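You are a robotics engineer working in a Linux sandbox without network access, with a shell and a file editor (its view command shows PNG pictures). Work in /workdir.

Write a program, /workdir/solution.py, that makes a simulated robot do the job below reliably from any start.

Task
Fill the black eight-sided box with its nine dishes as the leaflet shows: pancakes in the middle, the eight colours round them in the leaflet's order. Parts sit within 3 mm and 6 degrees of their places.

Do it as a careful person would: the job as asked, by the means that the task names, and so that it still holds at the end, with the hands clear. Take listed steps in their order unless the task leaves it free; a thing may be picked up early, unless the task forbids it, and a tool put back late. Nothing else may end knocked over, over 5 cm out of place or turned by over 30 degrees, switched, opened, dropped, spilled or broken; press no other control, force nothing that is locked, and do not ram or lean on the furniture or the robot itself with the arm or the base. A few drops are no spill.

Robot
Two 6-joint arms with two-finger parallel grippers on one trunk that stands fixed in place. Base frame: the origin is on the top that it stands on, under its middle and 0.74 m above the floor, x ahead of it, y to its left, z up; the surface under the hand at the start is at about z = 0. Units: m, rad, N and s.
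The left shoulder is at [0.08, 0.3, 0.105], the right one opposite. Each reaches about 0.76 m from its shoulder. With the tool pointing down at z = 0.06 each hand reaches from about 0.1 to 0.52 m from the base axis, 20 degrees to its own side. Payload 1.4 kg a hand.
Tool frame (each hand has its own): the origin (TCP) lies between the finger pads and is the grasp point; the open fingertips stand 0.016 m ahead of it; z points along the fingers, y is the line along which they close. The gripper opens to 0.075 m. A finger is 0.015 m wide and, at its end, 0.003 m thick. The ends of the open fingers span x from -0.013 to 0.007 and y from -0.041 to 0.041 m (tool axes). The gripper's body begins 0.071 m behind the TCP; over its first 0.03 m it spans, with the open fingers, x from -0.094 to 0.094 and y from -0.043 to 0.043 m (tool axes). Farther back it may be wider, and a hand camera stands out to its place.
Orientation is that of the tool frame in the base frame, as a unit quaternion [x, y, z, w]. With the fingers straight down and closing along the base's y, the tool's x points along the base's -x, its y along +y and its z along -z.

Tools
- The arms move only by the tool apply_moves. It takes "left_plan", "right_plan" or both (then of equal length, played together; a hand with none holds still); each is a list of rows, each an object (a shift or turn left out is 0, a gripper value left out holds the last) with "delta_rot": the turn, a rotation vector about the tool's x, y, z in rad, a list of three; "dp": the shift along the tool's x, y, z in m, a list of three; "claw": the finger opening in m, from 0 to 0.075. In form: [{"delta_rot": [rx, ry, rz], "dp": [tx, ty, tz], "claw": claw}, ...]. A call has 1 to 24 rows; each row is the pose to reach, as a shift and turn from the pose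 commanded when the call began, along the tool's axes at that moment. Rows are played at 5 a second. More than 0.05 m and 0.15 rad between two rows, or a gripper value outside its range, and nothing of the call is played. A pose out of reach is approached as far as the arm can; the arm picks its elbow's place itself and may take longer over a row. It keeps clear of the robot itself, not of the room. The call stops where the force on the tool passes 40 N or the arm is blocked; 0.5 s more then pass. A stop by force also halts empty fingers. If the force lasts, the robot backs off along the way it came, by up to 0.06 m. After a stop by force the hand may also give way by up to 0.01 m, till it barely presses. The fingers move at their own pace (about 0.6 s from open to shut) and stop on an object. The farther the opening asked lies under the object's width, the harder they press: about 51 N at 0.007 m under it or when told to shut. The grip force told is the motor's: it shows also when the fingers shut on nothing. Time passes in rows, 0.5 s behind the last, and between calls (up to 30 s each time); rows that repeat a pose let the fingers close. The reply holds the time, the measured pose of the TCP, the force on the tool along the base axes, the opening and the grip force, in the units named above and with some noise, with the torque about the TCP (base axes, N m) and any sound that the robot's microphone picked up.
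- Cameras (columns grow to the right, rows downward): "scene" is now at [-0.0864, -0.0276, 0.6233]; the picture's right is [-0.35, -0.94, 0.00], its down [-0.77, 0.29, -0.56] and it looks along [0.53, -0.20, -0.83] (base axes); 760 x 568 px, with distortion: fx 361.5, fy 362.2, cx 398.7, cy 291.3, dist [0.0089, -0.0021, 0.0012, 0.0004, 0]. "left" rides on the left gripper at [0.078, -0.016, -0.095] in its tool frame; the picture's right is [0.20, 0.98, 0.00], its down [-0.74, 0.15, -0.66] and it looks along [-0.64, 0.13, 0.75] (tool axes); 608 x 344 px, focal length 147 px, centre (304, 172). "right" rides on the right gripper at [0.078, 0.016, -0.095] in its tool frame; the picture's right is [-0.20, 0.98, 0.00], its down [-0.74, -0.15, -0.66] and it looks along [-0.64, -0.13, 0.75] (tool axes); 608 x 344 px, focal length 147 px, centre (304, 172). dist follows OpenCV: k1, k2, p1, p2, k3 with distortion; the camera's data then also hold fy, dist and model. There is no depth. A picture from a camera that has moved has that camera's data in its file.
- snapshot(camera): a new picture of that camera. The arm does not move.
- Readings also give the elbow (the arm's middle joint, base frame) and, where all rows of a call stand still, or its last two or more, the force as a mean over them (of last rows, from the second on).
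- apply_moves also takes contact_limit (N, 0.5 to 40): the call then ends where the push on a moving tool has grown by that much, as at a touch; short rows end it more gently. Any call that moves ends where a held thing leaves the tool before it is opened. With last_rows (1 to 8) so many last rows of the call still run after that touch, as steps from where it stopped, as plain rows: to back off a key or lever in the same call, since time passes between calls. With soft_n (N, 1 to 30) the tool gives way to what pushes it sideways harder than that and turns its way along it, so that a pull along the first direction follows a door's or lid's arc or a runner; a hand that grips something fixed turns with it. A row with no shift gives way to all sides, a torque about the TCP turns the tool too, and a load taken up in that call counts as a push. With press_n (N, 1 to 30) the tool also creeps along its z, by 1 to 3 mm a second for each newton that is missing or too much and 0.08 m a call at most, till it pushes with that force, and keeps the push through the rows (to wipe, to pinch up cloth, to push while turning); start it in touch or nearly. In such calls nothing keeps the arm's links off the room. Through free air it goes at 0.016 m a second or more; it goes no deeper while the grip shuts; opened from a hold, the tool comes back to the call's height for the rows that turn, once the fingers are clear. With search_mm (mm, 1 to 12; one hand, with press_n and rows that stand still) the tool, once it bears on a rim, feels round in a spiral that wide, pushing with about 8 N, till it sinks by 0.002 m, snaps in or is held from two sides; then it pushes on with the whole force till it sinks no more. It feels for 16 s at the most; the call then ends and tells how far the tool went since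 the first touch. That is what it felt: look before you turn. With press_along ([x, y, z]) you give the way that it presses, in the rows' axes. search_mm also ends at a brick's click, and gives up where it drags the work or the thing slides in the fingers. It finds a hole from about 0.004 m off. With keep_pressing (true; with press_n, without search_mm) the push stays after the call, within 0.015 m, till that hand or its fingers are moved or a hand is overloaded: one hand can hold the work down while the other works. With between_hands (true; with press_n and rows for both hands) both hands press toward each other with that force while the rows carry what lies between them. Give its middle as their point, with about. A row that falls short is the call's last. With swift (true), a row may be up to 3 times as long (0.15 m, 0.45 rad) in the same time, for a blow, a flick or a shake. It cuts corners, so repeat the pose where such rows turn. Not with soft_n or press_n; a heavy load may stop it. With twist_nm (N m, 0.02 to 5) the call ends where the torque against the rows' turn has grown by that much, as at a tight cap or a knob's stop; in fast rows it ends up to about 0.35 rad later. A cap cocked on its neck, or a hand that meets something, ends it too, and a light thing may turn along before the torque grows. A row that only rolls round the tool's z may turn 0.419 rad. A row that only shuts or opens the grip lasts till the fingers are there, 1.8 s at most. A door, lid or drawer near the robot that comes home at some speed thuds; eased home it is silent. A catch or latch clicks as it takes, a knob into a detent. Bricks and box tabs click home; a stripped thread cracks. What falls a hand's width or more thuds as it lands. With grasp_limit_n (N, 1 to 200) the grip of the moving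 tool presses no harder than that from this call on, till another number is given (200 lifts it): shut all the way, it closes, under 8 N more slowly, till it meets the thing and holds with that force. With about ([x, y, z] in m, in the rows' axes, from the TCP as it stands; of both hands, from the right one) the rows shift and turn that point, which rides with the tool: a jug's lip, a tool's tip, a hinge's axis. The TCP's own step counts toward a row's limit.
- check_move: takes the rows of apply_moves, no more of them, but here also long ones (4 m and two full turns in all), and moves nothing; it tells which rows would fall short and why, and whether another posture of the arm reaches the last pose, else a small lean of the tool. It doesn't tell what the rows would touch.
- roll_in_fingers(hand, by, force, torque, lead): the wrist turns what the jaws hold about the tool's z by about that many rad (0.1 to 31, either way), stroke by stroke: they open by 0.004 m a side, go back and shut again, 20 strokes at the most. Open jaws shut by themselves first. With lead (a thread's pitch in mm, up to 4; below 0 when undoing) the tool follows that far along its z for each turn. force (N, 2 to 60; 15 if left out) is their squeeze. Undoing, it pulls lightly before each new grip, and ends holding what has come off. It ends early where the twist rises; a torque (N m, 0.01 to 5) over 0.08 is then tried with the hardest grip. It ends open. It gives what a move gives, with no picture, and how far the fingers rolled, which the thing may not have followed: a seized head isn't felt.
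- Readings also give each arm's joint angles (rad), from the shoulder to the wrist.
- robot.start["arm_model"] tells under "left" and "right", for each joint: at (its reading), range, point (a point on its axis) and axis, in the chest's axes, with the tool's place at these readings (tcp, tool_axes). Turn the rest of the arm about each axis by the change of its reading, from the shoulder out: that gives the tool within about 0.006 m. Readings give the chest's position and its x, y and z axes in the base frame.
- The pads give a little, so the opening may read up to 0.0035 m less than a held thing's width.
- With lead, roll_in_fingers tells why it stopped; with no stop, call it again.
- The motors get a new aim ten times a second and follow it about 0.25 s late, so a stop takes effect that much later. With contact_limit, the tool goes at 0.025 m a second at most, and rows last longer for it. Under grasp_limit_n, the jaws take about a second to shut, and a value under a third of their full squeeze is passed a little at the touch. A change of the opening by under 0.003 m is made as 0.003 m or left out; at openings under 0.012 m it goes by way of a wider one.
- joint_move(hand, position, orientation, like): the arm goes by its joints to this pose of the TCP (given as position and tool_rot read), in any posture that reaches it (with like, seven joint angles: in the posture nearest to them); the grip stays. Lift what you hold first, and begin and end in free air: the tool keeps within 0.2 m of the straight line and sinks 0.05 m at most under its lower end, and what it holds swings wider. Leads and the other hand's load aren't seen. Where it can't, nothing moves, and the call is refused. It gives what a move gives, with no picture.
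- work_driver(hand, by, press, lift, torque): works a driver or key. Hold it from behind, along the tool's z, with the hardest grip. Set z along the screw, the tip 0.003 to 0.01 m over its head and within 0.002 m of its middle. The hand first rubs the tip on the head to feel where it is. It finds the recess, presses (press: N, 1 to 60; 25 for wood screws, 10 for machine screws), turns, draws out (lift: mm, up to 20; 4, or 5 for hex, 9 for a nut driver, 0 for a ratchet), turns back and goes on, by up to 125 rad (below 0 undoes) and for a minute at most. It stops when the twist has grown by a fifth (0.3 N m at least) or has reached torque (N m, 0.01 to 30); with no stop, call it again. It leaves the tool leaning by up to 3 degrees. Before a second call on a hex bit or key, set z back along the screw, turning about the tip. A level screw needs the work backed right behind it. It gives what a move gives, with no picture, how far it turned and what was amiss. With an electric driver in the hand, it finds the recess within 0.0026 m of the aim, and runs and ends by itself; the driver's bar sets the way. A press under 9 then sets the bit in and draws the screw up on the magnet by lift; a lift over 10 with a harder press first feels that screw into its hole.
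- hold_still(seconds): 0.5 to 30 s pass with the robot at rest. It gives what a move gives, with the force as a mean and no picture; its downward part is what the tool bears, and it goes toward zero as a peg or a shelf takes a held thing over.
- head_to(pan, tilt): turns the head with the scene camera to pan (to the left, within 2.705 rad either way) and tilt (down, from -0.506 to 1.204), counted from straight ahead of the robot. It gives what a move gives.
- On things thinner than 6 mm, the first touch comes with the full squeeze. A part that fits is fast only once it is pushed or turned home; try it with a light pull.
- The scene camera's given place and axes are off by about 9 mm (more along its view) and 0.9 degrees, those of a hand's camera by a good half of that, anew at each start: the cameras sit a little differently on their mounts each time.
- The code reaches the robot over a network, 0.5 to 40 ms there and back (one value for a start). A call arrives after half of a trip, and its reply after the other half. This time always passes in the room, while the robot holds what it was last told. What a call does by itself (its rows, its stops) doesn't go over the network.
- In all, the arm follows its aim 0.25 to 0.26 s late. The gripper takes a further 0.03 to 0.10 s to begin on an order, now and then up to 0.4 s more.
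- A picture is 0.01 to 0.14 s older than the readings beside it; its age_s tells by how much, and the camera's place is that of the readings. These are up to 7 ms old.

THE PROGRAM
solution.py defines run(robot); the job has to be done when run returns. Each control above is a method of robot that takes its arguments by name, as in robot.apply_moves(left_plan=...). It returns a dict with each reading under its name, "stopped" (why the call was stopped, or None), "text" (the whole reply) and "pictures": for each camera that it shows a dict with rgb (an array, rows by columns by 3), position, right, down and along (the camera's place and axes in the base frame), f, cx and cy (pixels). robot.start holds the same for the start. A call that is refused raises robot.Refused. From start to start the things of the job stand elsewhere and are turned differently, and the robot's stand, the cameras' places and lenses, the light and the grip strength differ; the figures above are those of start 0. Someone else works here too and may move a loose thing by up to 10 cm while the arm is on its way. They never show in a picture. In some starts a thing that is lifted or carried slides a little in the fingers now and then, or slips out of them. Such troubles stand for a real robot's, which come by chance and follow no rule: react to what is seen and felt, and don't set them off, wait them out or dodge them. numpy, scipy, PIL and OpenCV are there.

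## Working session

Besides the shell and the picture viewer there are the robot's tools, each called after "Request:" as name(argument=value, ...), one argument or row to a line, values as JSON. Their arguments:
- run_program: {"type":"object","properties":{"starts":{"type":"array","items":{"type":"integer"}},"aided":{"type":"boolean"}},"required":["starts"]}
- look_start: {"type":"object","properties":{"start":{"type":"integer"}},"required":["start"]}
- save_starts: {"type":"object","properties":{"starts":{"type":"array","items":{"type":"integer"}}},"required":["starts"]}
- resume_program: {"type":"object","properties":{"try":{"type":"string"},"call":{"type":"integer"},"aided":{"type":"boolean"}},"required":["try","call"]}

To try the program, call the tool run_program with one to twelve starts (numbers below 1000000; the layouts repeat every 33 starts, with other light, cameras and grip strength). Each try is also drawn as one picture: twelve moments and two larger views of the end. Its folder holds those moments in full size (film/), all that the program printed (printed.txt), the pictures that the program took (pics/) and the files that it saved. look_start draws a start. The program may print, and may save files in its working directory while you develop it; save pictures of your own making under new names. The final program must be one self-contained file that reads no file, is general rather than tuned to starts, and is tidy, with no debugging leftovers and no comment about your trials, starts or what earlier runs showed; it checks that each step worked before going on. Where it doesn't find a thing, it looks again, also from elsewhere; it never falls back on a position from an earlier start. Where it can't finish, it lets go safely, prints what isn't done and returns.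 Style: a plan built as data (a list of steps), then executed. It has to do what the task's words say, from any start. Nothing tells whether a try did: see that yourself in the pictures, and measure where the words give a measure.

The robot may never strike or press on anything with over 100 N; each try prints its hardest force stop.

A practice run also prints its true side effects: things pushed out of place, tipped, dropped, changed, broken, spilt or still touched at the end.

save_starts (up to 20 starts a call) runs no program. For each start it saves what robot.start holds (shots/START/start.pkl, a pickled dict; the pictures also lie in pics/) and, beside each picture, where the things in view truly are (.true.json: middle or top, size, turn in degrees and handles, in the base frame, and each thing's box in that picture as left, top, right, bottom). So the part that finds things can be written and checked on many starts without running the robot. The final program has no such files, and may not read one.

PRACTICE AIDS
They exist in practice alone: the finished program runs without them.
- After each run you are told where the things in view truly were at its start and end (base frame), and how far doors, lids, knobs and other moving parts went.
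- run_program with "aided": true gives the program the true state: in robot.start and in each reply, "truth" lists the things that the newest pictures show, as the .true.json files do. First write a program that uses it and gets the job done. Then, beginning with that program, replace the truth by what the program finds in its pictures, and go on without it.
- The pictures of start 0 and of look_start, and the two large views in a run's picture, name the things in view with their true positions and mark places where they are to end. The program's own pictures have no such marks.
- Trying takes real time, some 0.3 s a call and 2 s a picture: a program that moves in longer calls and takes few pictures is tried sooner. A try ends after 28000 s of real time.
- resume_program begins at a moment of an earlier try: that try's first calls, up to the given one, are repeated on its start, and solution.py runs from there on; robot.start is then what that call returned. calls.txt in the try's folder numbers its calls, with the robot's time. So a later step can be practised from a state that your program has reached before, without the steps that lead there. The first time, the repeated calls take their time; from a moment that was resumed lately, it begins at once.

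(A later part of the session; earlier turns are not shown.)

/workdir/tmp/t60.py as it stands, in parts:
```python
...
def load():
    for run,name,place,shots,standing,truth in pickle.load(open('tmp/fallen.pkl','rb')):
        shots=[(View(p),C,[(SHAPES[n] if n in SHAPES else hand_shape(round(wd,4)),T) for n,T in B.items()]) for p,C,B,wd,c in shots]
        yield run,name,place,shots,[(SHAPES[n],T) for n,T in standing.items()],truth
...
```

```bash
cd /workdir && sed -n 300,560p src/e_*; cat src/z_debug.py src/zz_drop.txt
```

```text
        self.world.search(self.view, camera)
        return (seen - lost) | (lost - self.world.lost)

    def calibrate(self, hand, over):
        """Learn the errors of an arm and its camera from views of the fingers and of known things."""
        for aside, out, roll, claw in ((0, 0.03, 0, OPEN), (10, -0.03, 70, 0.055), (-10, 0.03, -70, 0.03), (0, 0, 0, OPEN)):
            self.arms[hand].claw = claw
            self.overlook(hand, over, aside, out, roll)
            view = View(self.robot.snapshot(camera=hand)['pictures'][hand])
            fingers = self.world.track(view, hand, hand)
            if self.world.observe(view, hand, ('box', over), most=6) and fingers:
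                self.calibrated.add(hand)
        if hand not in self.calibrated:
            raise Trouble(f'the {hand} camera shows nothing known')

    def peer(self, hand, T):
        """Bring a hand to a pose, and search its camera's picture if that can be calibrated."""
        known = self.world.known()
        if hand not in self.calibrated and known:
            self.calibrate(hand, min(known, key=lambda name: self.arms[hand].chain.polar(self.world.where(name))[1]))
        self.travel(hand, T)
        if hand in self.calibrated:
            self.scan(hand)

    def circle(self, name):
        """Look at a lost dish's last place from more and more sides, till it is found."""
        shots = []
        for hand, T in self.viewpoints(name):
            self.peer(hand, T)
            shots.append(self.world.shot(self.view, hand))
            if name in self.world.lost:
                self.world.search_fallen(shots, name)
            if name not in self.world.lost:
                return

    def find(self, *names):
        """Search for lost things from where the hands are, round where they were, and then from place to place."""
        def missing():
            return self.world.lost.intersection(names)

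        for hand in reversed(HANDS):
            if missing() and hand in self.calibrated:
                self.rise(hand)
                self.scan(hand)
        for name in DISHES:
            if name in missing() and name in self.world.value:
                self.circle(name)
        for hand, *place in OUTLOOKS:
            if missing():
                self.scan('scene')
            if missing():
                self.peer(hand, self.outlook(hand, *place + self.random.uniform(-1, 1, 3) * [8, 0.02, 20]))
        return not missing()

    def require(self, *names):
        if not self.find(*names):
            raise Trouble('cannot find: ' + ', '.join(sorted(self.world.lost & set(names))))

    # ---- handling a dish

    def steer(self, hand, goal, point, tolerance, wanted, pace=0.006, rounds=4):
        """Bring the tool to a pose that is reckoned anew from each picture. Tells the last error."""
        arm = self.arms[hand]
        arm.go(goal(), pace)
        error = np.linalg.norm(arm.miss(goal(), point())[0])
        for _ in range(rounds):
            if error < 0.005:
                arm.trim(goal(), point(), 0.8 * tolerance)
            self.watch(hand, *wanted)
            error = np.linalg.norm(arm.miss(goal(), point())[0])
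            if not tolerance < error < 0.005:
                break
        return error

    def pick(self, name, hand, grasp):
        arm, world, width = self.arms[hand], self.world, width_across(SHAPES[name], grasp)
        planned = world.where(name)
        arm.claw = self.planner.opening(name, planned, grasp, world.standing(name))
        self.travel(hand, carried(SHAPES[name], planned) @ grasp)
        planned = world.where(name)
        self.insist([name], self.scan(hand, name))
        if not world.faces_right(self.view, hand, name):
            world.lose(name)
            raise Trouble(f'the {name} faces another way')
        if np.any(np.abs(twist(inv(planned) @ world.where(name))) > spread(8, 8)):
            raise Trouble(f'the {name} has moved')
        claw = self.planner.opening(name, world.where(name), grasp, world.standing(name))
        if claw is None:
            raise Trouble(f'no room for the fingers at the {name}')
        self.planner.failures[name, hand, grasp.tobytes()] += 1
        arm.claw, room = claw, (claw - width) / 2
        over = at(inv(grasp), SHAPES[name].skin)[:, 2].min()
        for height, tolerance in ((FINGERTIP[2] - over + 0.007, 0.35 * room), (0.0, 0.0014)):
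            error = self.steer(hand, lambda: backed(world.where(name) @ grasp, height), lambda: inv(grasp),
                               tolerance, [name], 0.012)
            if error > max(0.7 * room, 0.003):
                raise Trouble(f'the fingers did not get round the {name}')
        reading = arm.grip(width - 0.015, 5)
        if not width - 0.005 < reading < width + 0.003:
            arm.grip(claw)
            raise Trouble(f'the grip on the {name} reads {reading * 1000:.0f} mm')
        if world.on_tray(name):
            world.vacated.append(world.outline(name))
        self.taken, self.origin = name, world.where(name)
        T = inv(grasp)
        T[[0, 2], 3] = (inv(arm.tool()) @ self.origin)[[0, 2], 3]
        world.put(name, hand, T, spread(0.8, 0.9))
        self.rise(hand)
        self.watch(hand, name)
        self.planner.failures.clear()

    def lower(self, name, hand, target, stages):
        """Carry the held dish over a target and let it down by stages: height, way outwards, tolerance."""
        world = self.world
        wanted = [name, 'box'] if world.in_box(target(0)) else [name]
        self.travel(hand, carried(SHAPES[name], target(stages[0][1])) @ inv(world.value[name]))
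        self.insist(wanted, self.scan(hand, *wanted))
        if world.clash(SHAPES[name], target(0)) > 0.004:
            raise Trouble(f'the place for the {name} is taken')
        for height, out, tolerance in stages:
            world.loosen(name, spread(0.2, 0.4))
            error = self.steer(hand, lambda: raised(target(out), height) @ inv(world.value[name]),
                               lambda: world.value[name], tolerance, wanted, rounds=4 if height > 0.01 else 2)
            if error > max(2 * tolerance, 0.0025):
                raise Trouble(f'the {name} does not go down')

    def release(self, name, hand):
        arm, world = self.arms[hand], self.world
        T = world.where(name)
        arm.grip(min(world.width[hand] + 0.011, OPEN))
        world.stand(name, T, spread(1, 0.25, 1.5, 0.4))
        self.rise(hand)
        if world.carrier[name] == 'box':
            world.loosen('box', spread(0.5, 0, 0.4, 0))
        self.watch(hand, name)

    def set_aside(self, name, hand):
        spot = self.planner.spot_for(name, hand, inv(self.world.value[name]))
        if spot is None:
            return self.put_back(name, hand)
        self.lower(name, hand, lambda out: spot, [(0.012, 0, 0.002), (0.001, 0, 0.0015)])
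        return self.release(name, hand)

    def put_back(self, name, hand):
        """Let the held dish down where it was taken, till it stands or the arm stops."""
        grasp = inv(self.world.value[name])
        self.travel(hand, carried(SHAPES[name], self.origin) @ grasp)
        with suppress(Trouble):
            self.arms[hand].go(raised(self.origin, 0.002) @ grasp, 0.005)
        self.release(name, hand)

    def deliver(self, name, hand, due):
        """Seat the held dish if it is due, or put it down where it can be taken in a way that allows that."""
        turned = self.planner.seating(name, inv(self.world.value[name]), 0.04) if due and hand == 'right' else None
        if turned is None:
            return self.set_aside(name, hand)
        last = set_down(SHAPES[name], inv(self.world.value[name]))
        stages = [(WEDGE_TOP + 0.002, 0.003, 0.0012), (BOX_TOP - BOX_FLOOR + 0.001, -0.0004, 0.001), (last, 0, 0.0012)]
        self.lower(name, hand, lambda out: self.planner.cell(name, out) @ turned, stages)
        return self.release(name, hand)

    def advance(self, names):
        """Take the next step towards the box with one of these dishes."""
        self.require('box')
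        for hand in HANDS:
            if self.held(hand):
                return self.deliver(self.held(hand), hand, self.held(hand) in names)
        for name in sorted(names, key=lambda name: name != self.taken):
            if not self.planner.strays(names):
                self.require(name)
        waiting = [name for name in self.world.known(names) if not self.planner.seated(name)]
        take = self.planner.next_take(waiting)
        if take:
            name, hand, grasp = take
            return self.pick(name, hand, grasp) if hand in self.calibrated else self.calibrate(hand, name)
        for name in waiting:
            self.overlook('right', name)
            self.world.lose(name)
            self.scan('right')
        if waiting:
            raise Trouble('no way to the box for: ' + ', '.join(waiting))

    def recover(self):
        """Note what the fingers have lost, put back what they hold out of sight, and lift both hands clear."""
        for hand, arm in self.arms.items():
            name = self.held(hand)
            if name and arm.grip(arm.claw) < arm.claw + 0.006:
                self.world.lose(name)
                self.rise(hand, CARRY_HEIGHT + 0.025)
                arm.grip(OPEN)
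            self.rise(hand)
            if self.held(hand) and name not in self.look(hand, name):
                self.put_back(name, hand)

    # ---- the plan's steps

    def survey(self, names):
        self.require('box')
        self.calibrate('right', 'box')
        self.find(*names)

    def fill(self, names):
        for _ in range(50):
            if all(self.planner.seated(name) for name in names):
                return
            self.advance(names)
        raise Trouble('the dishes do not stay in their places')

    def check(self, names):
        """Look at the whole box afresh, from more sides if need be, and put right what is not in its place."""
        self.require('box')
        for name in self.world.known(names):
            self.world.loosen(name, spread(0.4, 0.2, 0.6, 0.2))
        unseen = set(names)
        for roll in (0, 70, -70):
            if unseen:
                self.overlook('right', 'box', roll=roll)
                unseen -= self.scan('right', 'box', *self.world.known(names))
        self.world.lose(*unseen)
        self.fill(names)

    def perform(self, step, names):
        """Carry out a step of the plan, and take it up again after each setback."""
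        for setbacks in itertools.count():
            try:
                if setbacks:
                    self.recover()
                return getattr(self, step)(names)
            except (Trouble, self.robot.Refused):
                if setbacks == SETBACKS:
                    raise

    def withdraw(self):
        """Put down what is still held, and take the hands clear."""
        for hand in sorted(self.calibrated):
            with suppress(Trouble, self.robot.Refused):
                if self.held(hand):
                    self.put_back(self.held(hand), hand)
            with suppress(Trouble, self.robot.Refused):
                self.rest(hand)


def run(robot):
    job = Job(robot)
    try:
        for step, names in PLAN:
            job.perform(step, names)
    except (Trouble, robot.Refused) as trouble:
        undone = [name for name in DISHES if not job.planner.seated(name)]
        print(f"Gave up: {trouble}. Not seen in place: {', '.join(undone) or 'none'}.")
    job.withdraw()


# ---------------------------------------------------------------- development only
import pickle, time, traceback
np.set_printoptions(precision=2, suppress=True, linewidth=200)
LOG, TRUTH, COUNT = [], {}, dict(calls=0, pics=0, t=0.0)
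TRUE_NAMES = {'eight-sided lacquer box': 'box', 'tray of five dishes': 'left tray', 'tray of four dishes': 'right tray'}


def note(*words):
    LOG.append(('note', '[%d %.0fs] ' % (COUNT['calls'], COUNT['t']) + ' '.join(map(str, words))))


class Spy:
    def __init__(self, robot):
        self.robot, self.start, self.Refused = robot, robot.start, robot.Refused

    def __getattr__(self, name):
        def call(**kw):
            COUNT['calls'] += 1
            try:
                reply = getattr(self.robot, name)(**kw)
            except self.Refused as e:
                COUNT['calls'] -= 1
                note('TROUBLE REFUSED', name, e)
                raise
            COUNT['t'] = reply.get('t', COUNT['t'])
            COUNT['pics'] += name == 'snapshot'
            TRUTH.clear()
            for t in reply.get('truth') or []:
                TRUTH[TRUE_NAMES.get(t['name'], t['name'].replace(' dish', ''))] = t
            if reply.get('stopped'):
                note('STOPPED', reply['stopped'], '|', reply.get('text', '')[:300])
            LOG.append(('call', COUNT['calls'], name, kw, {k: v for k, v in reply.items() if k not in ('pictures', 'text')}))
            return reply
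        return call


def wrap_method(cls, name, after=None, before=None):
    inner = getattr(cls, name)
    def outer(self, *a, **kw):
        memo = before(self, *a, **kw) if before else None
        out = inner(self, *a, **kw)
        if after:
            after(self, memo, out, *a, **kw)
        return out
    setattr(cls, name, outer)


def state(w):
    return dict(misses=dict(w.misses), vacated=list(w.vacated), value=dict(w.value), carrier=dict(w.carrier), lost=set(w.lost), joints=dict(w.joints), width=dict(w.width), cov=w.cov.astype(np.float32))


FITS = []
plain_fit = fit
def fit(*a, **kw):
    FITS[:] = [plain_fit(*a, **kw)] + FITS[:2]
    return FITS[0]


def before_measure(w, camera, name, found):
    noise = w.noise(name, found)
    guess, J = w.seen_from(camera, name)
    miss = twist(inv(guess) @ found.pose) + found.rest
    chi = miss @ np.linalg.solve(J @ w.cov @ J.T + noise, miss)
    if chi > 30 and name in SHAPES:
        note('  UPSET', name, w.carrier[name], 'q %.2f chi %.0f' % (found.quality, chi), miss * [1e3, 1e3, 1e3, 57, 57, 57])
    LOG.append(('measure', COUNT['calls'], camera, name, found.quality, chi, miss, np.sqrt(np.diag(noise)), found.length))


def after_observe(w, memo, out, view, camera, wanted=(), most=4):
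    LOG.append(('seen', COUNT['calls'], camera, {n: w.where(n) for n in w.known() + list(HANDS)}, dict(TRUTH), out, dict(w.carrier)))


wrap_method(World, 'measure', before=before_measure)
wrap_method(World, 'track', after=lambda w, m, out, view, camera, name, *a, **kw: out or note('  no fit', camera, name, ['%.2f' % f.quality for f in FITS[:3 if a and a[0] else 1]], '%.0f' % FITS[0].length))
wrap_method(World, 'observe', after_observe, lambda w, view, camera, wanted=(), most=4: LOG.append(('state', COUNT['calls'], camera, wanted, state(w))))
wrap_method(World, 'search', after=lambda w, m, out, view, camera: note('search', camera, 'still lost', sorted(w.lost)))
wrap_method(Arm, 'move', before=lambda a, aims, way: (a.joints, a.aim), after=lambda a, m, out, aims, way: LOG.append(('move', COUNT['calls'], a.hand, m[0], m[1], np.array(aims), way, a.joints)))
wrap_method(Job, 'steer', before=lambda *a, **kw: COUNT['calls'], after=lambda j, m, out, hand, goal, point, tol, *a, **kw: note('  steer %.1f/%.1f' % (out * 1e3, tol * 1e3), j.arms[hand].miss(goal(), point())[0] * 1e3, 'calls', COUNT['calls'] - m))
wrap_method(Job, 'pick', before=lambda j, name, hand, grasp: note('PICK', name, hand, 'lean %.0f' % np.degrees(lean_of(grasp @ DOWN)), 'at', j.world.where(name)[:3, 3] * 1e3))
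wrap_method(Job, 'lower', before=lambda j, name, hand, target, stages: note('LOWER', name, j.world.in_box(target(0)), target(0)[:2, 3] * 1e3, 'in hand', twist(inv(grasps(SHAPES[name])[0]) @ inv(j.world.value[name]))[:3] * 1e3, 'lean %.1f' % np.degrees(lean_of(j.world.value[name] @ DOWN))))
wrap_method(World, 'lose', before=lambda w, *names: names and note('  LOSE', names))
wrap_method(Arm, 'grip', after=lambda a, m, out, *x: note('  grip', a.claw, out))
wrap_method(Job, 'release', after=lambda j, m, out, name, hand: note('RELEASED', name, j.world.carrier[name], np.array(j.planner.error(name)) * [1e3, 1e3, 57.3], j.planner.seated(name)))
wrap_method(Job, 'calibrate', after=lambda j, m, out, hand, over: note('CAL', hand, 'offsets', j.world.value[hand, 'offsets'] * 1e3, 'base', twist(j.world.value[hand, 'base']) * 1e3, 'mount', twist(inv(j.world.mount[hand]) @ j.world.value[hand, 'mount']) * 1e3))
plain_init = Trouble.__init__
def noisy_init(self, *a):
    note('TROUBLE', *a)
    plain_init(self, *a)
Trouble.__init__ = noisy_init
plain_run = run
wrap_method(World, 'search_fallen', after=lambda w, m, out, shots, name: note('FALLEN', len(shots), name, 'not found' if name in w.lost else 'FOUND', at(w.where(name), SHAPES[name].middle) * 1e3, round(np.degrees(lean_of(w.where(name)))), round(np.degrees(np.arctan2(-w.where(name)[1, 1], -w.where(name)[0, 1]))), 'true', [v for k, v in TRUTH.get(name, {}).items() if k in ('centre', 'tilt', 'yaw')]))


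def run(robot):
    t0, c0 = time.time(), time.process_time()
    LOG.append(('start', robot.start))
    try:
        plain_run(Spy(robot))
    except Exception:
        note(traceback.format_exc())
        print(traceback.format_exc()[-150:])
    print(COUNT, 'real %.0f cpu %.0f' % (time.time() - t0, time.process_time() - c0), 'troubles', sum('TROUBLE' in e[1] for e in LOG if e[0] == 'note'))
    open('notes.txt', 'w').write('\n'.join(e[1] for e in LOG if e[0] == 'note') + '\n')
    pickle.dump(LOG, open('log.pkl', 'wb'))


# practice only: lets dishes go on their way, to try the recovery
DROP = dict(carries=0, drops=0)
plain_lower = Job.lower
def lower(job, name, hand, target, stages):
    rng = DROP.setdefault('rng', np.random.default_rng(int(abs(job.robot.start['right_force'][1]) * 1e3 + abs(job.robot.start['right_position'][0]) * 1e5 + job.robot.start['pictures']['scene']['f'] * 100)))
    DROP.setdefault('first', rng.integers(0, 8))
    arm, world = job.arms[hand], job.world
    if world.in_box(target(0)) and lean_of(world.where(name)) < 0.2:
        DROP['carries'] += 1
        if DROP['carries'] > DROP['first'] and DROP.get('last') != name and DROP['drops'] < 3:
            DROP['last'] = name
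            DROP['drops'] += 1
            plain_play, share = arm.play, rng.uniform(0.25, 1.0)
            def play(aims):
                del arm.play
                k = int(share * (len(aims) - 2))
                part = np.array(aims[:k + 2][-21:])
                if k + 2 > 21:
                    plain_play(aims[:k + 2 - 21])
                back = inv(arm.chain.forward(arm.aim)[0])
                rows = [twist(back @ arm.chain.forward(aim)[0]) for aim in part]
                rows = [{'dp': row[:3].tolist(), 'delta_rot': row[3:].tolist(), 'claw': arm.claw if i < len(rows) - 3 else 0.068} for i, row in enumerate(rows)]
                arm.read(job.robot.apply_moves(**{hand + '_plan': rows + rows[-1:] * 3}))
                arm.aim = part[-1]
                note('DROPPED', name, 'share %.2f' % share, arm.tool()[:3, 3] * 1e3)
                raise Trouble('dropped on purpose')
            job.rise(hand)
            arm.play = play
    return plain_lower(job, name, hand, target, stages)
Job.lower = lower
```

```bash
cd /workdir && ls runs | tail -20; ls runs/020_start21; sed -n 176,186p runs/020_start21/calls.txt | cut -c1-700; cat tmp/ed.py; cat tmp/new.py
```

```text
014_start5
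015_start5
016_start1
016_start4
016_start5
016_start7
017_start4
018_start4
019_start1
019_start2
019_start3
019_start4
019_start6
019_start8
020_start10
020_start12
020_start13
020_start14
020_start21
020_start9
calls.txt
film
film.png
log.pkl
notes.txt
pics
printed.txt
solution.py
176 394.2 s check_move
177 396.1 s apply_moves
178 396.1 s snapshot
179 398.9 s apply_moves
180 398.9 s snapshot
181 401.1 s apply_moves
182 402.2 s apply_moves
183 403.3 s apply_moves
184 404.4 s apply_moves
185 405.6 s apply_moves
186 406.7 s apply_moves
def sub(f,a,b,n=1):
    s=open(f).read(); assert s.count(a)>=1,(f,a); assert n==0 or s.count(a)==n,(f,a,s.count(a)); open(f,'w').write(s.replace(a,b))
def between(f,a,b,new):
    s=open(f).read(); i=s.index(a); j=s.index(b,i) if b else len(s); open(f,'w').write(s[:i]+new+s[j:])
A,B,C,D,E,Z=['/workdir/src/'+n+'.py' for n in 'a_base b_vision c_world d_arm e_job z_debug'.split()]
import sys,os,pickle,json,time,glob; os.chdir('/workdir')
for f in sorted(glob.glob('src/[a-y]_*.py')): exec(compile(open(f).read(),f,'exec'))
np.set_printoptions(precision=2,suppress=True,linewidth=220)
def allthings(i):
    d={}
    for j in ([i,i+33] if i<3 else [i]):
        for c in ['scene','left','right']:
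            for t in json.load(open(f'shots/{j}/pics/000_{c}.true.json'))['things']: d[t['name'].replace(' dish','') if t['name'].endswith(' dish') else t['name']]=t
    return d
def save(name,im): cv2.imwrite('tmp/'+name+'.png',im[...,::-1])
def draw(view,bodies,scale=3,crop=None,gain=1.2):
    im=cv2.resize(np.clip(view.rgb*gain,0,255).astype(np.uint8),None,fx=scale,fy=scale,interpolation=cv2.INTER_CUBIC)
    for i in range(len(bodies)):
        E=Edges(view,[bodies[i]]+bodies[:i]+bodies[i+1:])
        if E.length:
            for m in E.middle[E.gain>=.5]: cv2.circle(im,tuple(np.round(((m+.5)*scale-.5)*16).astype(int)),12,(255,0,255),-1,cv2.LINE_AA,4)
    if crop: im=im[crop[1]*scale:crop[3]*scale,crop[0]*scale:crop[2]*scale]
    return im
from PIL import Image
def loadlog(run): return pickle.load(open(run+'/log.pkl','rb'))
def picture(run,call,cam):
    p=json.load(open(f'{run}/pics/{call:03d}_{cam}.json'));p=dict(p.get('camera',p)) if isinstance(p.get('camera'),dict) else p
    p['rgb']=np.array(Image.open(f'{run}/pics/{call:03d}_{cam}.png').convert('RGB'));return p
def restore(L,e):
    w=World(L[0][1]);s=e[4]
    w.misses=dict(s.get('misses',{n:dict.fromkeys(DISHES,0.1) for n in DISHES}));w.vacated=s.get('vacated',[]);w.value=dict(s['value']);w.carrier=dict(s['carrier']);w.lost=set(s['lost']);w.joints=dict(s['joints']);w.width=dict(s['width']);w.cov=s['cov'].astype(float)
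    w.cov+=np.eye(len(w.cov))*1e-11
    return w
def picture(run,call,cam=None):
    calls=[int(l.split()[0]) for l in open(run+'/calls.txt') if 'snapshot' in l]
    files=sorted((f for f in glob.glob(run+'/pics/*.png') if not os.path.basename(f).startswith('000')),key=lambda f:int(os.path.basename(f).split('_')[0]))
    f=files[calls.index(call)]
    p=json.load(open(f[:-4]+'.json'));p['rgb']=np.array(Image.open(f).convert('RGB'));p['file']=f;return p

_N={}
def picture(run,call,cam=None):
    if run not in _N: _N[run]={e[1]:i+1 for i,e in enumerate(e for e in loadlog(run) if e[0]=='call')}
    calls=[int(l.split()[0]) for l in open(run+'/calls.txt') if 'snapshot' in l]
    files=sorted((f for f in glob.glob(run+'/pics/*.png') if not os.path.basename(f).startswith('000')),key=lambda f:int(os.path.basename(f).split('_')[0]))
    f=files[calls.index(_N[run][call])]
    p=json.load(open(f[:-4]+'.json'));p['rgb']=np.array(Image.open(f).convert('RGB'));p['file']=f;return p

def _clear(arm,over,T):
    W=at(T,[[-.049,.028,-.082],[-.049,-.028,-.082],[.039,.028,-.082],[.039,-.028,-.082],[0,0,0]])
    return np.hypot(np.linalg.norm(W[:,:2]-arm.chain.points[0,:2],axis=1),np.maximum(W[:,2]-.085,0)).min()>.105
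Arm.clear_of_body=_clear
```

```bash
cd /workdir && export OMP_NUM_THREADS=1 && cat > tmp/t80.py <<'E'
import pickle,numpy as np,sys
np.set_printoptions(precision=1,suppress=True,linewidth=200)
L=pickle.load(open('runs/020_start21/log.pkl','rb'))
for e in L:
    if e[0]=='call' and 176<=e[1]<=190:
        print(e[1],e[2],list(e[4].keys()) if e[1]==181 else '', e[4].get('stopped'), e[4].get('t'), len(e[3].get('right_plan',[])), np.array(e[4].get('right_force',[0])))
    if e[0]=='move' and 170<=e[1]<=200:
        print('   move',e[1],'aim-joints',(e[5][-1]-e[7])*1e3)
    if e[0]=='note' and any('[%d '%k in e[1] for k in range(170,200)): print(e[1])
E
python3 tmp/t80.py; grep -n "short" -r runs/*/notes.txt | head
```

```text
[170 386s] TROUBLE the right arm stopped: it fell short
[172 388s]   grip 0.040299999999977146 0.04
[172 388s]   LOSE ('beef',)
   move 173 aim-joints [ -1.   -1.8 -12.1   8.   -1.2  -2.2]
[174 392s]   grip 0.075 0.075
[175 392s] search right still lost []
176 check_move  None None 6 [0]
[176 392s] PICK beef right lean 0 at [ 217.43 -299.78    4.43]
177 apply_moves  None 396.1 7 [2.5 1.3 1.3]
   move 177 aim-joints [-2.3 -5.7  5.7 -4.1 -2.7 11.1]
178 snapshot  None None 0 [0]
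[178 396s] search right still lost []
179 apply_moves  None 398.9 10 [-0.4 -1.3  1.9]
   move 179 aim-joints [ 3.3  8.   5.8 -7.3  5.   2.5]
180 snapshot  None None 0 [0]
[180 399s]   steer 0.5/3.4 [ 0.13  0.39 -0.   -0.04 -0.06  0.24] calls 2
181 apply_moves ['stopped', 't', 'left_position', 'left_tool_rot', 'left_force', 'left_mean force', 'left_torque', 'left_width', 'left_gripper_force', 'left_joint angles', 'left_elbow', 'right_position', 'right_tool_rot', 'right_force', 'right_mean force', 'right_torque', 'right_width', 'right_gripper_force', 'right_joint angles', 'right_elbow', "right joints allow a turn about the tool's z of", 'chest position', 'chest axes', 'head pan, tilt', 'truth'] None 401.1 7 [ 0.8 -0.2  0.3]
   move 181 aim-joints [ 2.  -1.6  5.  -0.6  3.8  0.2]
182 apply_moves  None 402.2 3 [ 2.3 -0.1  1.5]
   move 182 aim-joints [  0.6 -16.6   2.8   9.1   3.2   8.5]
183 apply_moves  None 403.3 3 [1.8 0.2 0.8]
   move 183 aim-joints [  0.3 -19.9   2.8  11.    3.4  10.4]
184 apply_moves  None 404.4 3 [2.1 0.1 0.6]
   move 184 aim-joints [  0.3 -22.1   2.5  13.1   3.4  10.4]
185 apply_moves  None 405.6 3 [ 1.5 -0.1  0.1]
   move 185 aim-joints [  0.3 -24.1   2.5  15.1   3.4  10.4]
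186 apply_moves  None 406.7 3 [ 2.3 -1.3  1.1]
   move 186 aim-joints [  0.3 -26.1   2.4  16.8   3.4  10.4]
187 apply_moves  None 407.8 3 [ 1.6 -0.5 -0.3]
   move 187 aim-joints [  0.2 -20.5   1.7  17.6  -1.4   8.4]
188 snapshot  None None 0 [0]
189 apply_moves  None 409.2 3 [ 2.5 -0.9  0.2]
   move 189 aim-joints [  2.3 -22.1   2.   17.3   0.4  12. ]
190 apply_moves  None 410.3 3 [ 1.4 -0.1 -0.3]
   move 190 aim-joints [  2.3 -24.1   2.   17.3   0.4  14. ]
   move 191 aim-joints [  0.3 -25.9   2.4  15.3   0.4  12. ]
   move 192 aim-joints [  0.6 -20.3   2.2  15.9   0.2  12.1]
   move 193 aim-joints [  0.6 -22.6   1.9  16.    0.2  12. ]
   move 194 aim-joints [  0.6 -24.6   1.9  16.    0.2  12. ]
   move 196 aim-joints [  0.9 -26.6   2.   14.1  -0.1  12.1]
   move 197 aim-joints [  3.7 -23.2   2.1  14.3   0.    9.1]
   move 198 aim-joints [  0.8 -25.1   2.2  13.3  -0.1   3.3]
   move 199 aim-joints [ -2.7 -23.9   1.8  13.1   0.1   8.3]
   move 200 aim-joints [ -2.7 -25.9   1.8  13.1   0.1  10.5]
runs/016_start4/notes.txt:40:[75 197s] TROUBLE the right arm stopped: it fell short
runs/016_start4/notes.txt:43:[79 202s] TROUBLE the right arm stopped: it fell short
runs/016_start4/notes.txt:46:[83 206s] TROUBLE the right arm stopped: it fell short
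runs/016_start4/notes.txt:49:[87 210s] TROUBLE the right arm stopped: it fell short
runs/016_start4/notes.txt:52:[91 214s] TROUBLE the right arm stopped: it fell short
runs/016_start4/notes.txt:55:[95 219s] TROUBLE the right arm stopped: it fell short
runs/016_start4/notes.txt:58:[99 223s] TROUBLE the right arm stopped: it fell short
runs/016_start4/notes.txt:61:[103 227s] TROUBLE the right arm stopped: it fell short
runs/016_start4/notes.txt:64:[107 232s] TROUBLE the right arm stopped: it fell short
runs/016_start4/notes.txt:67:[111 236s] TROUBLE the right arm stopped: it fell short
```

```bash
cd /workdir && export OMP_NUM_THREADS=1 && cat > tmp/t81.py <<'E'
import pickle,numpy as np,sys
L=pickle.load(open('runs/020_start21/log.pkl','rb'))
C=[e for e in L if e[0]=='call']
print(len(C), [(i+1,e[1]) for i,e in enumerate(C) if e[1]==181])
calls=[(e[2],{k:v for k,v in e[3].items()}) for e in C if 181<=e[1]<=184]
import json
open('solution.py','w').write('CALLS='+repr(json.loads(json.dumps(calls)))+'''
def run(robot):
    for name,kw in CALLS:
        print('CHECK', robot.check_move(**kw)['text'][:400])
        r=getattr(robot,name)(**kw)
        print('MOVE', r['text'][:330], '...', r['text'][-250:], r['stopped'])
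''')
E
python3 tmp/t81.py; sed -n 160,172p runs/020_start21/calls.txt; grep -n "16[0-9] \|17[0-9] " runs/020_start21/notes.txt | head -30
```

```text
754 [(181, 181)]
160 372.9 s apply_moves
161 372.9 s snapshot
162 375.0 s apply_moves
163 376.1 s apply_moves
164 376.1 s snapshot
165 378.0 s apply_moves
166 381.4 s apply_moves
167 381.4 s snapshot
168 382.6 s apply_moves
169 384.9 s apply_moves
170 386.2 s apply_moves
171 386.9 s joint_move
172 388.2 s apply_moves
92:[161 373s]   steer 1.4/3.4 [ 0.23  1.34 -0.01  0.18 -0.08  0.14] calls 2
93:[164 376s]   no fit right radish ['0.40'] 214
94:[164 376s]   steer 1.3/1.4 [ 0.14  1.09  0.52  0.26 -0.09  0.14] calls 3
95:[165 378s]   grip 0.040299999999977146 0.0542
96:[167 381s] LOWER beef True [ 330.59 -180.47] in hand [0.47 0.06 0.85] lean 0.5
97:[169 385s] STOPPED stopped in row 7 (right hand): the held thing left the tool; the commanded pose is now the measured one | t: 384.9
107:[169 385s] DROPPED beef share 0.81 [ 228.86 -296.7    97.  ]
108:[169 385s] TROUBLE dropped on purpose
109:[170 386s] TROUBLE the right arm stopped: it fell short
110:[172 388s]   grip 0.040299999999977146 0.04
111:[172 388s]   LOSE ('beef',)
112:[174 392s]   grip 0.075 0.075
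113:[175 392s] search right still lost []
114:[176 392s] PICK beef right lean 0 at [ 217.43 -299.78    4.43]
115:[178 396s] search right still lost []
```

Request:
resume_program(
  try="020_start21",
  call=180,
  aided=true,
)

```text
start 21: the program ran to its end; ended at 404 s after 8 calls; force stops 0; side effects: none; picture: runs/021_start21/film.png
truly, at the start (base frame, m): eight-sided lacquer box middle [0.344, -0.128, 0.015], turned 86.0 degrees; carrot dish middle [0.399, -0.32, 0.022], turned 53.0 degrees; cucumber dish middle [0.235, 0.069, 0.022], turned 84.0 degrees; beef dish middle [0.205, -0.344, 0.022], turned -156.0 degrees; egg yolk dish middle [0.313, 0.17, 0.022], turned 9.0 degrees; red cabbage dish middle [0.309, -0.304, 0.022], turned -101.0 degrees; radish dish middle [0.319, 0.075, 0.022], turned -91.0 degrees; red pepper dish middle [0.389, -0.417, 0.022], turned 12.0 degrees; black mushroom dish middle [0.404, 0.154, 0.022], turned -163.0 degrees; pancake dish middle [0.404, 0.065, 0.029], turned 89.0 degrees; tray of four dishes middle [0.314, -0.372, 0.007], turned -88.0 degrees; tray of five dishes middle [0.316, 0.123, 0.007], turned -86.0 degrees; platter leaflet middle [0.593, -0.155, 0.133], turned -89.0 degrees; patchwork cloth middle [0.325, -0.689, 0.025], its own corners [[0.334, -0.703, 0.005], [0.318, -0.801, 0.008], [0.316, -0.669, 0.062], [0.28, -0.603, 0.006]], 15% lying open; flat bamboo basket middle [0.305, -0.695, 0.018], turned -90.0 degrees
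truly, at the end (base frame, m): eight-sided lacquer box middle [0.344, -0.128, 0.015], turned 86.0 degrees; carrot dish middle [0.401, -0.405, 0.022], turned 15.0 degrees; cucumber dish middle [0.235, 0.069, 0.022], turned 84.0 degrees; beef dish middle [0.225, -0.305, 0.022], turned -177.0 degrees; egg yolk dish middle [0.313, 0.17, 0.022], turned 9.0 degrees; red cabbage dish middle [0.285, -0.123, 0.026], turned 85.0 degrees; radish dish middle [0.319, 0.075, 0.022], turned -91.0 degrees; red pepper dish middle [0.348, -0.069, 0.026], turned -5.0 degrees; black mushroom dish middle [0.404, 0.154, 0.022], turned -163.0 degrees; pancake dish middle [0.404, 0.065, 0.029], turned 89.0 degrees; tray of four dishes middle [0.314, -0.372, 0.007], turned -88.0 degrees; tray of five dishes middle [0.316, 0.123, 0.007], turned -86.0 degrees; platter leaflet middle [0.593, -0.155, 0.133], turned -89.0 degrees; patchwork cloth middle [0.325, -0.689, 0.025], its own corners [[0.334, -0.703, 0.005], [0.318, -0.801, 0.008], [0.316, -0.669, 0.062], [0.28, -0.603, 0.006]], 15% lying open; flat bamboo basket middle [0.305, -0.695, 0.018], turned -90.0 degrees
CHECK every row is in reach
MOVE t: 400.9
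left_position: [0.3971, 0.2954, 0.1254]
left_tool_rot: [0.0, 1.0, -0.004, -0.007]
left_force: [0.3, 0.0, 0.9]
left_mean force: [-0.17, -0.36, 0.05]
left_torque: [0.02, 0.03, -0.01]
left_width: 0.075
left_gripper_force: 0.1
left_joint angles: [0.009, 0.443, 0.0, 1.281, 1.431, 1.562, 0.009]
left_elbow: [0.1931, 0.2992, 0. ... 981, 1.611, 0.002]
right_elbow: [0.0251, -0.3001, 0.363]
right joints allow a turn about the tool's z of: [2.094, 0.0]
chest position: [-0.0, 0.0, 0.1049]
chest axes: [[1.0, 0.0, 0.0], [0.0, 1.0, 0.0], [0.0, 0.0, 1.0]]
head pan, tilt: [-0.173, 0.934] None
CHECK every row is in reach
MOVE t: 402.0
left_position: [0.3971, 0.2954, 0.1254]
left_tool_rot: [0.0, 1.0, -0.004, -0.007]
left_force: [0.0, 1.6, 0.1]
left_mean force: [-0.02, -0.05, -0.38]
left_torque: [0.0, 0.01, 0.05]
left_width: 0.075
left_gripper_force: 0.1
left_joint angles: [0.009, 0.443, 0.0, 1.281, 1.431, 1.562, 0.009]
left_elbow: [0.1931, 0.2992, 0.3 ... 0.981, 1.611, 0.0]
right_elbow: [0.0251, -0.3001, 0.363]
right joints allow a turn about the tool's z of: [2.094, 0.0]
chest position: [-0.0, 0.0, 0.1049]
chest axes: [[1.0, 0.0, 0.0], [0.0, 1.0, 0.0], [0.0, 0.0, 1.0]]
head pan, tilt: [-0.173, 0.934] None
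CHECK every row is in reach
MOVE t: 403.1
left_position: [0.3971, 0.2954, 0.1254]
left_tool_rot: [0.0, 1.0, -0.004, -0.007]
left_force: [0.1, 0.5, -0.2]
left_mean force: [-0.02, -0.19, -0.14]
left_torque: [-0.01, 0.03, 0.0]
left_width: 0.075
left_gripper_force: 0.1
left_joint angles: [0.009, 0.443, 0.0, 1.281, 1.431, 1.562, 0.009]
left_elbow: [0.1931, 0.2992, 0 ... 0.981, 1.611, 0.0]
right_elbow: [0.0251, -0.3001, 0.363]
right joints allow a turn about the tool's z of: [2.094, 0.0]
chest position: [-0.0, 0.0, 0.1049]
chest axes: [[1.0, 0.0, 0.0], [0.0, 1.0, 0.0], [0.0, 0.0, 1.0]]
head pan, tilt: [-0.173, 0.934] None
CHECK every row is in reach
MOVE t: 404.2
left_position: [0.3971, 0.2954, 0.1254]
left_tool_rot: [0.0, 1.0, -0.004, -0.007]
left_force: [-0.6, -0.6, -0.1]
left_mean force: [-0.13, 0.1, -0.03]
left_torque: [-0.02, 0.0, 0.0]
left_width: 0.075
left_gripper_force: 0.1
left_joint angles: [0.009, 0.443, 0.0, 1.281, 1.431, 1.562, 0.009]
left_elbow: [0.1931, 0.2992, 0. ... 0.981, 1.611, 0.0]
right_elbow: [0.0251, -0.3001, 0.363]
right joints allow a turn about the tool's z of: [2.094, 0.0]
chest position: [-0.0, 0.0, 0.1049]
chest axes: [[1.0, 0.0, 0.0], [0.0, 1.0, 0.0], [0.0, 0.0, 1.0]]
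head pan, tilt: [-0.173, 0.934] None
```

```bash
cd /workdir && export OMP_NUM_THREADS=1 && cat > tmp/t82.py <<'E'
import pickle,numpy as np,sys,glob
np.set_printoptions(precision=1,suppress=True,linewidth=200)
for r in sorted(glob.glob('runs/01[0-9]_*')+glob.glob('runs/020_*')):
    try: L=pickle.load(open(r+'/log.pkl','rb'))
    except Exception: continue
    M=np.array([(e[5][-1]-e[7])*1e3 for e in L if e[0]=='move'])
    if not len(M): continue
    m=np.abs(M).max(1)
    print(r[5:],len(M),'max',np.abs(M).max(0),'>15:',(m>15).sum(),'>18:',(m>18).sum(),'>21',(m>21).sum(), 'mean last 60',M[-60:].mean(0))
E
python3 tmp/t82.py
```

```text
010_start50 205 max [ 7.4 21.7 24.9 12.5 15.1 11.2] >15: 34 >18: 13 >21 2 mean last 60 [-0.  -4.2  1.1 -0.9 -0.  -0.2]
010_start51 192 max [ 8.3 22.6 14.6 19.9 13.9 11.6] >15: 23 >18: 8 >21 1 mean last 60 [ 0.9 -2.6  1.1 -2.1 -1.6  0. ]
010_start52 201 max [16.1 20.6 24.4 15.8 12.8 19. ] >15: 19 >18: 5 >21 2 mean last 60 [ 3.1 -2.8  2.3 -1.1  0.5  2.9]
010_start53 195 max [ 8.3 21.1 22.1 25.9 19.8 11. ] >15: 31 >18: 15 >21 5 mean last 60 [ 1.4 -2.9  1.8 -4.   2.5  0.8]
010_start55 249 max [ 9.8 20.9 22.9 16.3 10.9 12.6] >15: 37 >18: 8 >21 1 mean last 60 [-0.5 -2.3  0.4 -1.9  0.5  1.3]
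010_start56 242 max [10.6 22.7 21.5 21.2 13.3 13.8] >15: 39 >18: 14 >21 4 mean last 60 [-1.6 -2.1 -2.9  0.6 -1.2 -1. ]
010_start57 196 max [ 8.  25.2 18.3 26.5 26.1 12.6] >15: 25 >18: 15 >21 9 mean last 60 [ 0.4 -0.7  0.7 -0.6  2.5  2.4]
010_start58 192 max [10.7 25.3 26.6 19.5 11.3 13. ] >15: 29 >18: 18 >21 8 mean last 60 [ 0.5 -4.1  0.4  0.5  2.   0.7]
011_start1 98 max [ 8.7 17.1 14.7 10.3 12.2 12.7] >15: 4 >18: 0 >21 0 mean last 60 [ 0.5 -2.5 -1.   0.6  2.8  0.7]
011_start2 463 max [11.  25.9 23.9 26.7 17.8 13.6] >15: 82 >18: 41 >21 19 mean last 60 [ 0.2  4.5 -7.3  3.3 -0.7 -0.9]
011_start3 210 max [15.4 21.6 22.9 17.5 12.  16.8] >15: 33 >18: 10 >21 4 mean last 60 [ 2.2 -6.7  1.4  1.9  1.8  2.1]
011_start4 65 max [10.7 14.2 17.3  8.6  8.3 12.2] >15: 3 >18: 0 >21 0 mean last 60 [ 1.6  1.  -3.   0.9 -0.5  2.3]
011_start5 207 max [ 9.9 16.  19.4 13.4  7.5 13.2] >15: 6 >18: 1 >21 0 mean last 60 [ 1.5  2.4 -2.3  0.4  0.   0.8]
011_start7 350 max [11.8 20.8 24.2 15.9 12.  16.8] >15: 41 >18: 6 >21 2 mean last 60 [ 1.5  3.4 -2.7  0.5  0.2  1.8]
016_start1 98 max [ 7.  16.4 14.7 11.5  8.9 11.7] >15: 1 >18: 0 >21 0 mean last 60 [ 1.9 -0.8 -2.8  2.   2.5  2.7]
016_start4 44 max [14.7 16.6 16.2 10.7 11.1 17.4] >15: 3 >18: 0 >21 0 mean last 60 [ 1.3 -2.7 -1.   0.6 -3.4  1. ]
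016_start5 219 max [10.3 24.7 24.2 20.8 11.1 13.9] >15: 16 >18: 6 >21 2 mean last 60 [-0.7 -4.9  2.7 -3.4 -1.6 -1. ]
016_start7 419 max [13.8 26.2 22.9 31.8 13.  15.6] >15: 105 >18: 48 >21 30 mean last 60 [ 0.9  2.4 -4.3  2.6  0.7  0.7]
019_start1 250 max [20.1 26.2 20.2 20.5 26.3 17.2] >15: 48 >18: 24 >21 12 mean last 60 [-2.2 -1.9  2.3 -3.1 -1.9 -3.1]
019_start2 264 max [10.6 21.2 20.6 15.4 17.3 11.3] >15: 48 >18: 12 >21 1 mean last 60 [-2.1 -4.2  1.  -2.6 -1.  -3.4]
019_start3 238 max [13.2 18.5 21.8 32.7 17.7 12.8] >15: 45 >18: 20 >21 12 mean last 60 [-0.9 -0.  -3.1  1.5 -0.6 -0. ]
019_start4 197 max [ 7.2 17.3 16.6 17.  16.  14.7] >15: 12 >18: 0 >21 0 mean last 60 [ 1.2 -0.9 -0.1  0.1  0.9  1.4]
019_start6 307 max [10.5 20.2 26.1 18.1 15.8 16.8] >15: 54 >18: 14 >21 2 mean last 60 [ 1.7 -3.8 -4.6  1.2 -0.1  3.5]
019_start8 379 max [14.1 32.  25.  34.9 29.5 23.2] >15: 143 >18: 103 >21 68 mean last 60 [  1.4 -19.3   2.6   7.    0.1   3.2]
020_start10 208 max [ 7.9 25.  21.8 26.7 18.2 14.8] >15: 51 >18: 17 >21 8 mean last 60 [-1.3  0.1 -2.2  1.7 -1.6 -2.2]
020_start12 264 max [ 9.6 17.2 22.9 15.4 24.3 13.3] >15: 28 >18: 12 >21 6 mean last 60 [-1.9 -2.8 -2.1  2.4 -0.8 -0.7]
020_start13 325 max [ 9.6 27.2 30.1 23.  13.4 16. ] >15: 56 >18: 12 >21 6 mean last 60 [-2.1 -2.3  0.1 -0.4  0.1 -0.5]
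020_start14 227 max [ 9.3 23.4 23.2 18.  13.7 12.9] >15: 24 >18: 5 >21 1 mean last 60 [ 0.6 -0.8  0.4 -1.6  2.1  0.2]
020_start21 546 max [17.1 39.7 46.2 44.8 25.2 17.4] >15: 473 >18: 456 >21 431 mean last 60 [  1.7 -27.5  31.7 -19.4   4.2   5.5]
020_start9 373 max [ 8.8 21.1 31.1 22.9 27.3 25.4] >15: 79 >18: 28 >21 18 mean last 60 [ 1.2 -5.   0.4 -4.   2.   1.9]
```

```bash
cd /workdir && grep -rhs "robot's body" --include=*.txt --include=*.md . | cut -c1-420 | sort | uniq | head -8; echo; grep -n "TROUBLE\|DROPPED\|FALLEN\|PICK\|LOSE\|UPSET" runs/020_start10/notes.txt | tail -50 | cut -c1-220 | head -44
```

```text
right hand would fall short: row 4, 5, 6, 7, 8, 9, 10, 11, 12, 13, 14, 15, 16, 17, 18 (row 4: the arm would meet the robot's body; short by 0.004 m and 0.0 rad; no clear posture reaches the last pose from here; it does with the tool turned by [0.017, 0.454, 0.262] rad about the base axes)

70:[141 280s] PICK carrot right lean 0 at [ 341.49 -194.27   22.59]
80:[190 370s] TROUBLE the carrot does not go down
89:[231 432s] PICK black mushroom right lean 0 at [227.34 109.84   5.  ]
97:[250 464s] DROPPED black mushroom share 0.54 [279.26 -27.76  98.68]
98:[250 464s] TROUBLE dropped on purpose
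100:[251 466s]   LOSE ('black mushroom',)
104:[254 470s]   LOSE ('radish',)
107:[256 478s] FALLEN 1 black mushroom not found [279.58 -27.87  22.9 ] 0 52 true [[0.309, -0.015, 0.032], 58.0, 90]
109:[259 498s] FALLEN 2 black mushroom not found [279.58 -27.87  22.9 ] 0 52 true [[0.309, -0.015, 0.032], 58.0, 90]
113:[272 546s] FALLEN 3 black mushroom not found [279.58 -27.87  22.9 ] 0 52 true [[0.309, -0.015, 0.032], 58.0, 90]
115:[274 567s] FALLEN 4 black mushroom not found [279.58 -27.87  22.9 ] 0 52 true [[0.309, -0.015, 0.032], 58.0, 90]
117:[277 597s] FALLEN 5 black mushroom not found [279.58 -27.87  22.9 ] 0 52 true [[0.309, -0.015, 0.032], 58.0, 90]
119:[280 635s] FALLEN 6 black mushroom FOUND [303.14 -21.26  33.8 ] 80 56 true [[0.309, -0.015, 0.032], 58.0, 90]
120:[280 635s] PICK radish right lean 8 at [314.2   42.22   5.02]
133:[310 708s] PICK black mushroom right lean 45 at [288.68 -10.3   37.81]
134:[313 715s]   UPSET black mushroom table q 0.90 chi 167 [ 9.59  5.14 -0.86 -0.29 -5.86  2.47]
136:[313 715s] TROUBLE the black mushroom has moved
137:[313 715s] PICK black mushroom right lean 60 at [284.72 -13.44  46.73]
143:[328 734s] TROUBLE the grip on the black mushroom reads 48 mm
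144:[329 737s] PICK black mushroom right lean 60 at [282.73 -14.97  45.19]
150:[342 752s] TROUBLE the grip on the black mushroom reads 48 mm
151:[343 755s] PICK black mushroom right lean 75 at [282.96 -14.52  45.24]
152:[345 759s]   UPSET black mushroom table q 0.87 chi 275 [-2.26 -3.81  0.3   1.97  9.93  2.59]
154:[345 759s] TROUBLE the black mushroom has moved
155:[345 759s] PICK black mushroom right lean 45 at [284.96 -11.78  43.17]
156:[347 764s]   UPSET black mushroom table q 0.90 chi 109 [ 4.56  1.03  2.56 -0.52 -6.38 -0.65]
158:[349 769s]   UPSET black mushroom table q 0.85 chi 466 [ -3.97  -2.62  -4.63  -0.23 -15.11  -1.37]
160:[349 769s] TROUBLE the fingers did not get round the black mushroom
161:[349 769s] PICK black mushroom right lean 75 at [283.65  -9.12  43.59]
162:[351 774s]   UPSET black mushroom table q 0.87 chi 215 [ 5.8   1.46 -1.61  0.61 12.27  2.36]
164:[351 774s] TROUBLE the black mushroom has moved
165:[351 774s] PICK black mushroom right lean 45 at [282.74 -11.22  48.67]
166:[353 779s]   UPSET black mushroom table q 0.83 chi 53 [-0.98  0.05  2.66 -0.18 -4.29 -2.46]
168:[355 783s]   UPSET black mushroom table q 0.91 chi 661 [ -9.98  -6.8   -7.95  -0.19 -15.69  -0.21]
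170:[355 783s] TROUBLE the fingers did not get round the black mushroom
171:[355 783s] PICK black mushroom right lean 90 at [281.34  -3.31  38.33]
172:[358 792s]   UPSET black mushroom table q 0.80 chi 219 [ 4.87 11.36  5.07 -0.42 17.72 -2.72]
174:[358 792s] TROUBLE the black mushroom has moved
175:[358 792s] PICK black mushroom right lean 75 at [281.13 -16.32  41.48]
176:[360 797s]   UPSET black mushroom table q 0.86 chi 117 [ 2.5  -6.28  0.92 -0.15 10.42  5.29]
178:[360 797s] TROUBLE the black mushroom has moved
179:[360 797s] PICK black mushroom right lean 75 at [284.9  -11.65  43.68]
181:[364 803s]   UPSET black mushroom table q 0.88 chi 172 [-7.16 -1.44  4.38 -1.24  7.44 -6.15]
183:[364 803s] TROUBLE the fingers did not get round the black mushroom
```

```bash
cd /workdir && grep -n "DROPPED" runs/020_start14/notes.txt; grep -n "" runs/020_start14/notes.txt | tail -120 | cut -c1-200 | head -70
```

```text
163:[348 597s] DROPPED egg yolk share 0.32 [269.46 -93.91  96.  ]
176:left_position: [0.3561, 0.353, 0.1273]
177:left_tool_rot: [-0.088, 0.996, 0.0, 0.004]
178:left_force: [-0.4, 0.1, 0.0]
179:left_torque: [0.01, -0.01, -0.02]
180:left_width: 0.0749
181:left_gripper_force: 0.1
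182:left_joint angles: [-0.176, 0.271, 0.0, 1.506, 1.356, 1.571, -0.002]
183:left_elbow: [0.1491, 0.316, 0.3591
184:[366 621s] TROUBLE the right arm stopped: stopped in row 10 (right hand): the held thing left the tool; the commanded pose is now the measured one
185:[368 623s]   grip 0.040299999999977146 0.04
186:[368 623s]   LOSE ('egg yolk',)
187:[370 627s]   grip 0.075 0.0749
188:[371 627s] search right still lost ['egg yolk']
189:[374 636s] search right still lost ['egg yolk']
190:[374 636s] FALLEN 1 egg yolk not found [ 262.77 -125.8    27.82] 0 -135 true [[0.291, -0.099, 0.021], 174.0, 90]
191:[377 659s] search right still lost ['egg yolk']
192:[377 659s] FALLEN 2 egg yolk not found [ 262.74 -125.81   27.82] 0 -135 true [[0.291, -0.099, 0.021], 174.0, 90]
193:[379 677s] search right still lost ['egg yolk']
194:[379 677s]   LOSE ('egg yolk',)
195:[379 677s] FALLEN 3 egg yolk not found [280.35 -99.25  20.4 ] 91 -1 true [[0.291, -0.099, 0.021], 174.0, 90]
196:[382 705s]   no fit left red pepper ['0.49'] 130
197:[382 705s]   no fit left box ['0.49', '0.46', '0.45'] 130
198:[382 705s]   no fit left radish ['0.55'] 136
199:[382 705s]   no fit left carrot ['0.48'] 123
200:[389 728s] CAL left offsets [  1.02   1.28   8.23 -10.83 -29.42 -58.56] base [ -7.31  -1.53  -1.02   8.33 -14.5    3.87] mount [ 3.83  1.85 -8.15  5.4  -1.35  0.88]
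201:[392 736s] search left still lost ['egg yolk']
202:[392 736s] FALLEN 4 egg yolk FOUND [279.95 -98.93  19.56] 86 -175 true [[0.291, -0.099, 0.021], 174.0, 90]
203:[395 736s] PICK egg yolk right lean 90 at [ 278.84 -116.76   18.42]
204:[400 772s] search right still lost []
205:[400 772s] TROUBLE the egg yolk has moved
206:[403 772s] PICK egg yolk right lean 90 at [ 275.36 -115.74   27.34]
207:[405 774s] search right still lost []
208:[409 780s]   steer 2.1/3.5 [ 0.79 -1.86  0.02 -0.13  0.35 -0.55] calls 4
209:[412 782s]   steer 1.0/1.4 [-0.31  0.62 -0.61 -0.23  0.19  0.19] calls 3
210:[413 784s]   grip 0.014799999999999636 0.0151
211:[414 786s]   grip 0.05 0.05
212:[414 786s] TROUBLE the grip on the egg yolk reads 15 mm
213:[418 788s] PICK egg yolk right lean 90 at [ 272.04 -115.17   31.5 ]
214:[420 790s] search right still lost []
215:[422 793s]   steer 1.4/3.5 [-1.33 -0.1   0.36 -0.11 -0.1  -0.  ] calls 2
216:[424 795s]   steer 0.5/1.4 [ 0.36  0.08 -0.35 -0.12  0.11  0.07] calls 2
217:[425 797s]   grip 0.014799999999999636 0.0151
218:[426 798s]   grip 0.05 0.05
219:[426 798s] TROUBLE the grip on the egg yolk reads 15 mm
220:[430 801s] PICK egg yolk right lean 90 at [ 271.75 -115.17   31.41]
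221:[432 804s] search right still lost []
222:[434 807s]   UPSET egg yolk table q 0.74 chi 35 [-3.47  1.75 -0.32 -0.82  1.12 -1.21]
223:[434 807s]   steer 3.1/3.5 [-2.92  0.53 -0.04  0.03  0.15 -0.77] calls 2
224:[437 810s]   no fit right radish ['0.41'] 536
225:[437 810s]   steer 0.4/1.4 [ 0.34  0.12 -0.09  0.12 -0.13 -0.05] calls 3
226:[438 813s]   grip 0.014799999999999636 0.0151
227:[439 815s]   grip 0.05 0.05
228:[439 815s] TROUBLE the grip on the egg yolk reads 15 mm
229:[443 819s] PICK egg yolk right lean 90 at [ 269.78 -115.03   27.15]
230:[445 821s] search right still lost []
231:[447 825s]   steer 0.7/3.5 [ 0.51 -0.36  0.3   0.   -0.03 -0.16] calls 2
232:[449 827s]   no fit right radish ['0.35'] 507
233:[449 827s]   steer 0.9/1.4 [ 0.85 -0.02 -0.17  0.08 -0.05 -0.11] calls 2
234:[450 830s]   grip 0.014799999999999636 0.0151
235:[451 831s]   grip 0.05 0.05
236:[451 831s] TROUBLE the grip on the egg yolk reads 15 mm
237:[455 836s] PICK egg yolk right lean 90 at [ 268.83 -114.46   27.31]
238:[457 841s] search right still lost []
239:[459 844s]   steer 1.5/3.5 [-1.15 -0.65  0.69 -0.01 -0.12  0.22] calls 2
240:[462 847s]   steer 0.7/1.4 [ 0.4   0.11 -0.38 -0.17  0.24  0.2 ] calls 3
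241:[463 849s]   grip 0.014799999999999636 0.0151
242:[464 850s]   grip 0.05 0.05
243:[464 850s] TROUBLE the grip on the egg yolk reads 15 mm
244:[468 853s] PICK egg yolk right lean 90 at [ 268.8  -114.23   27.26]
245:[470 854s] search right still lost []
```

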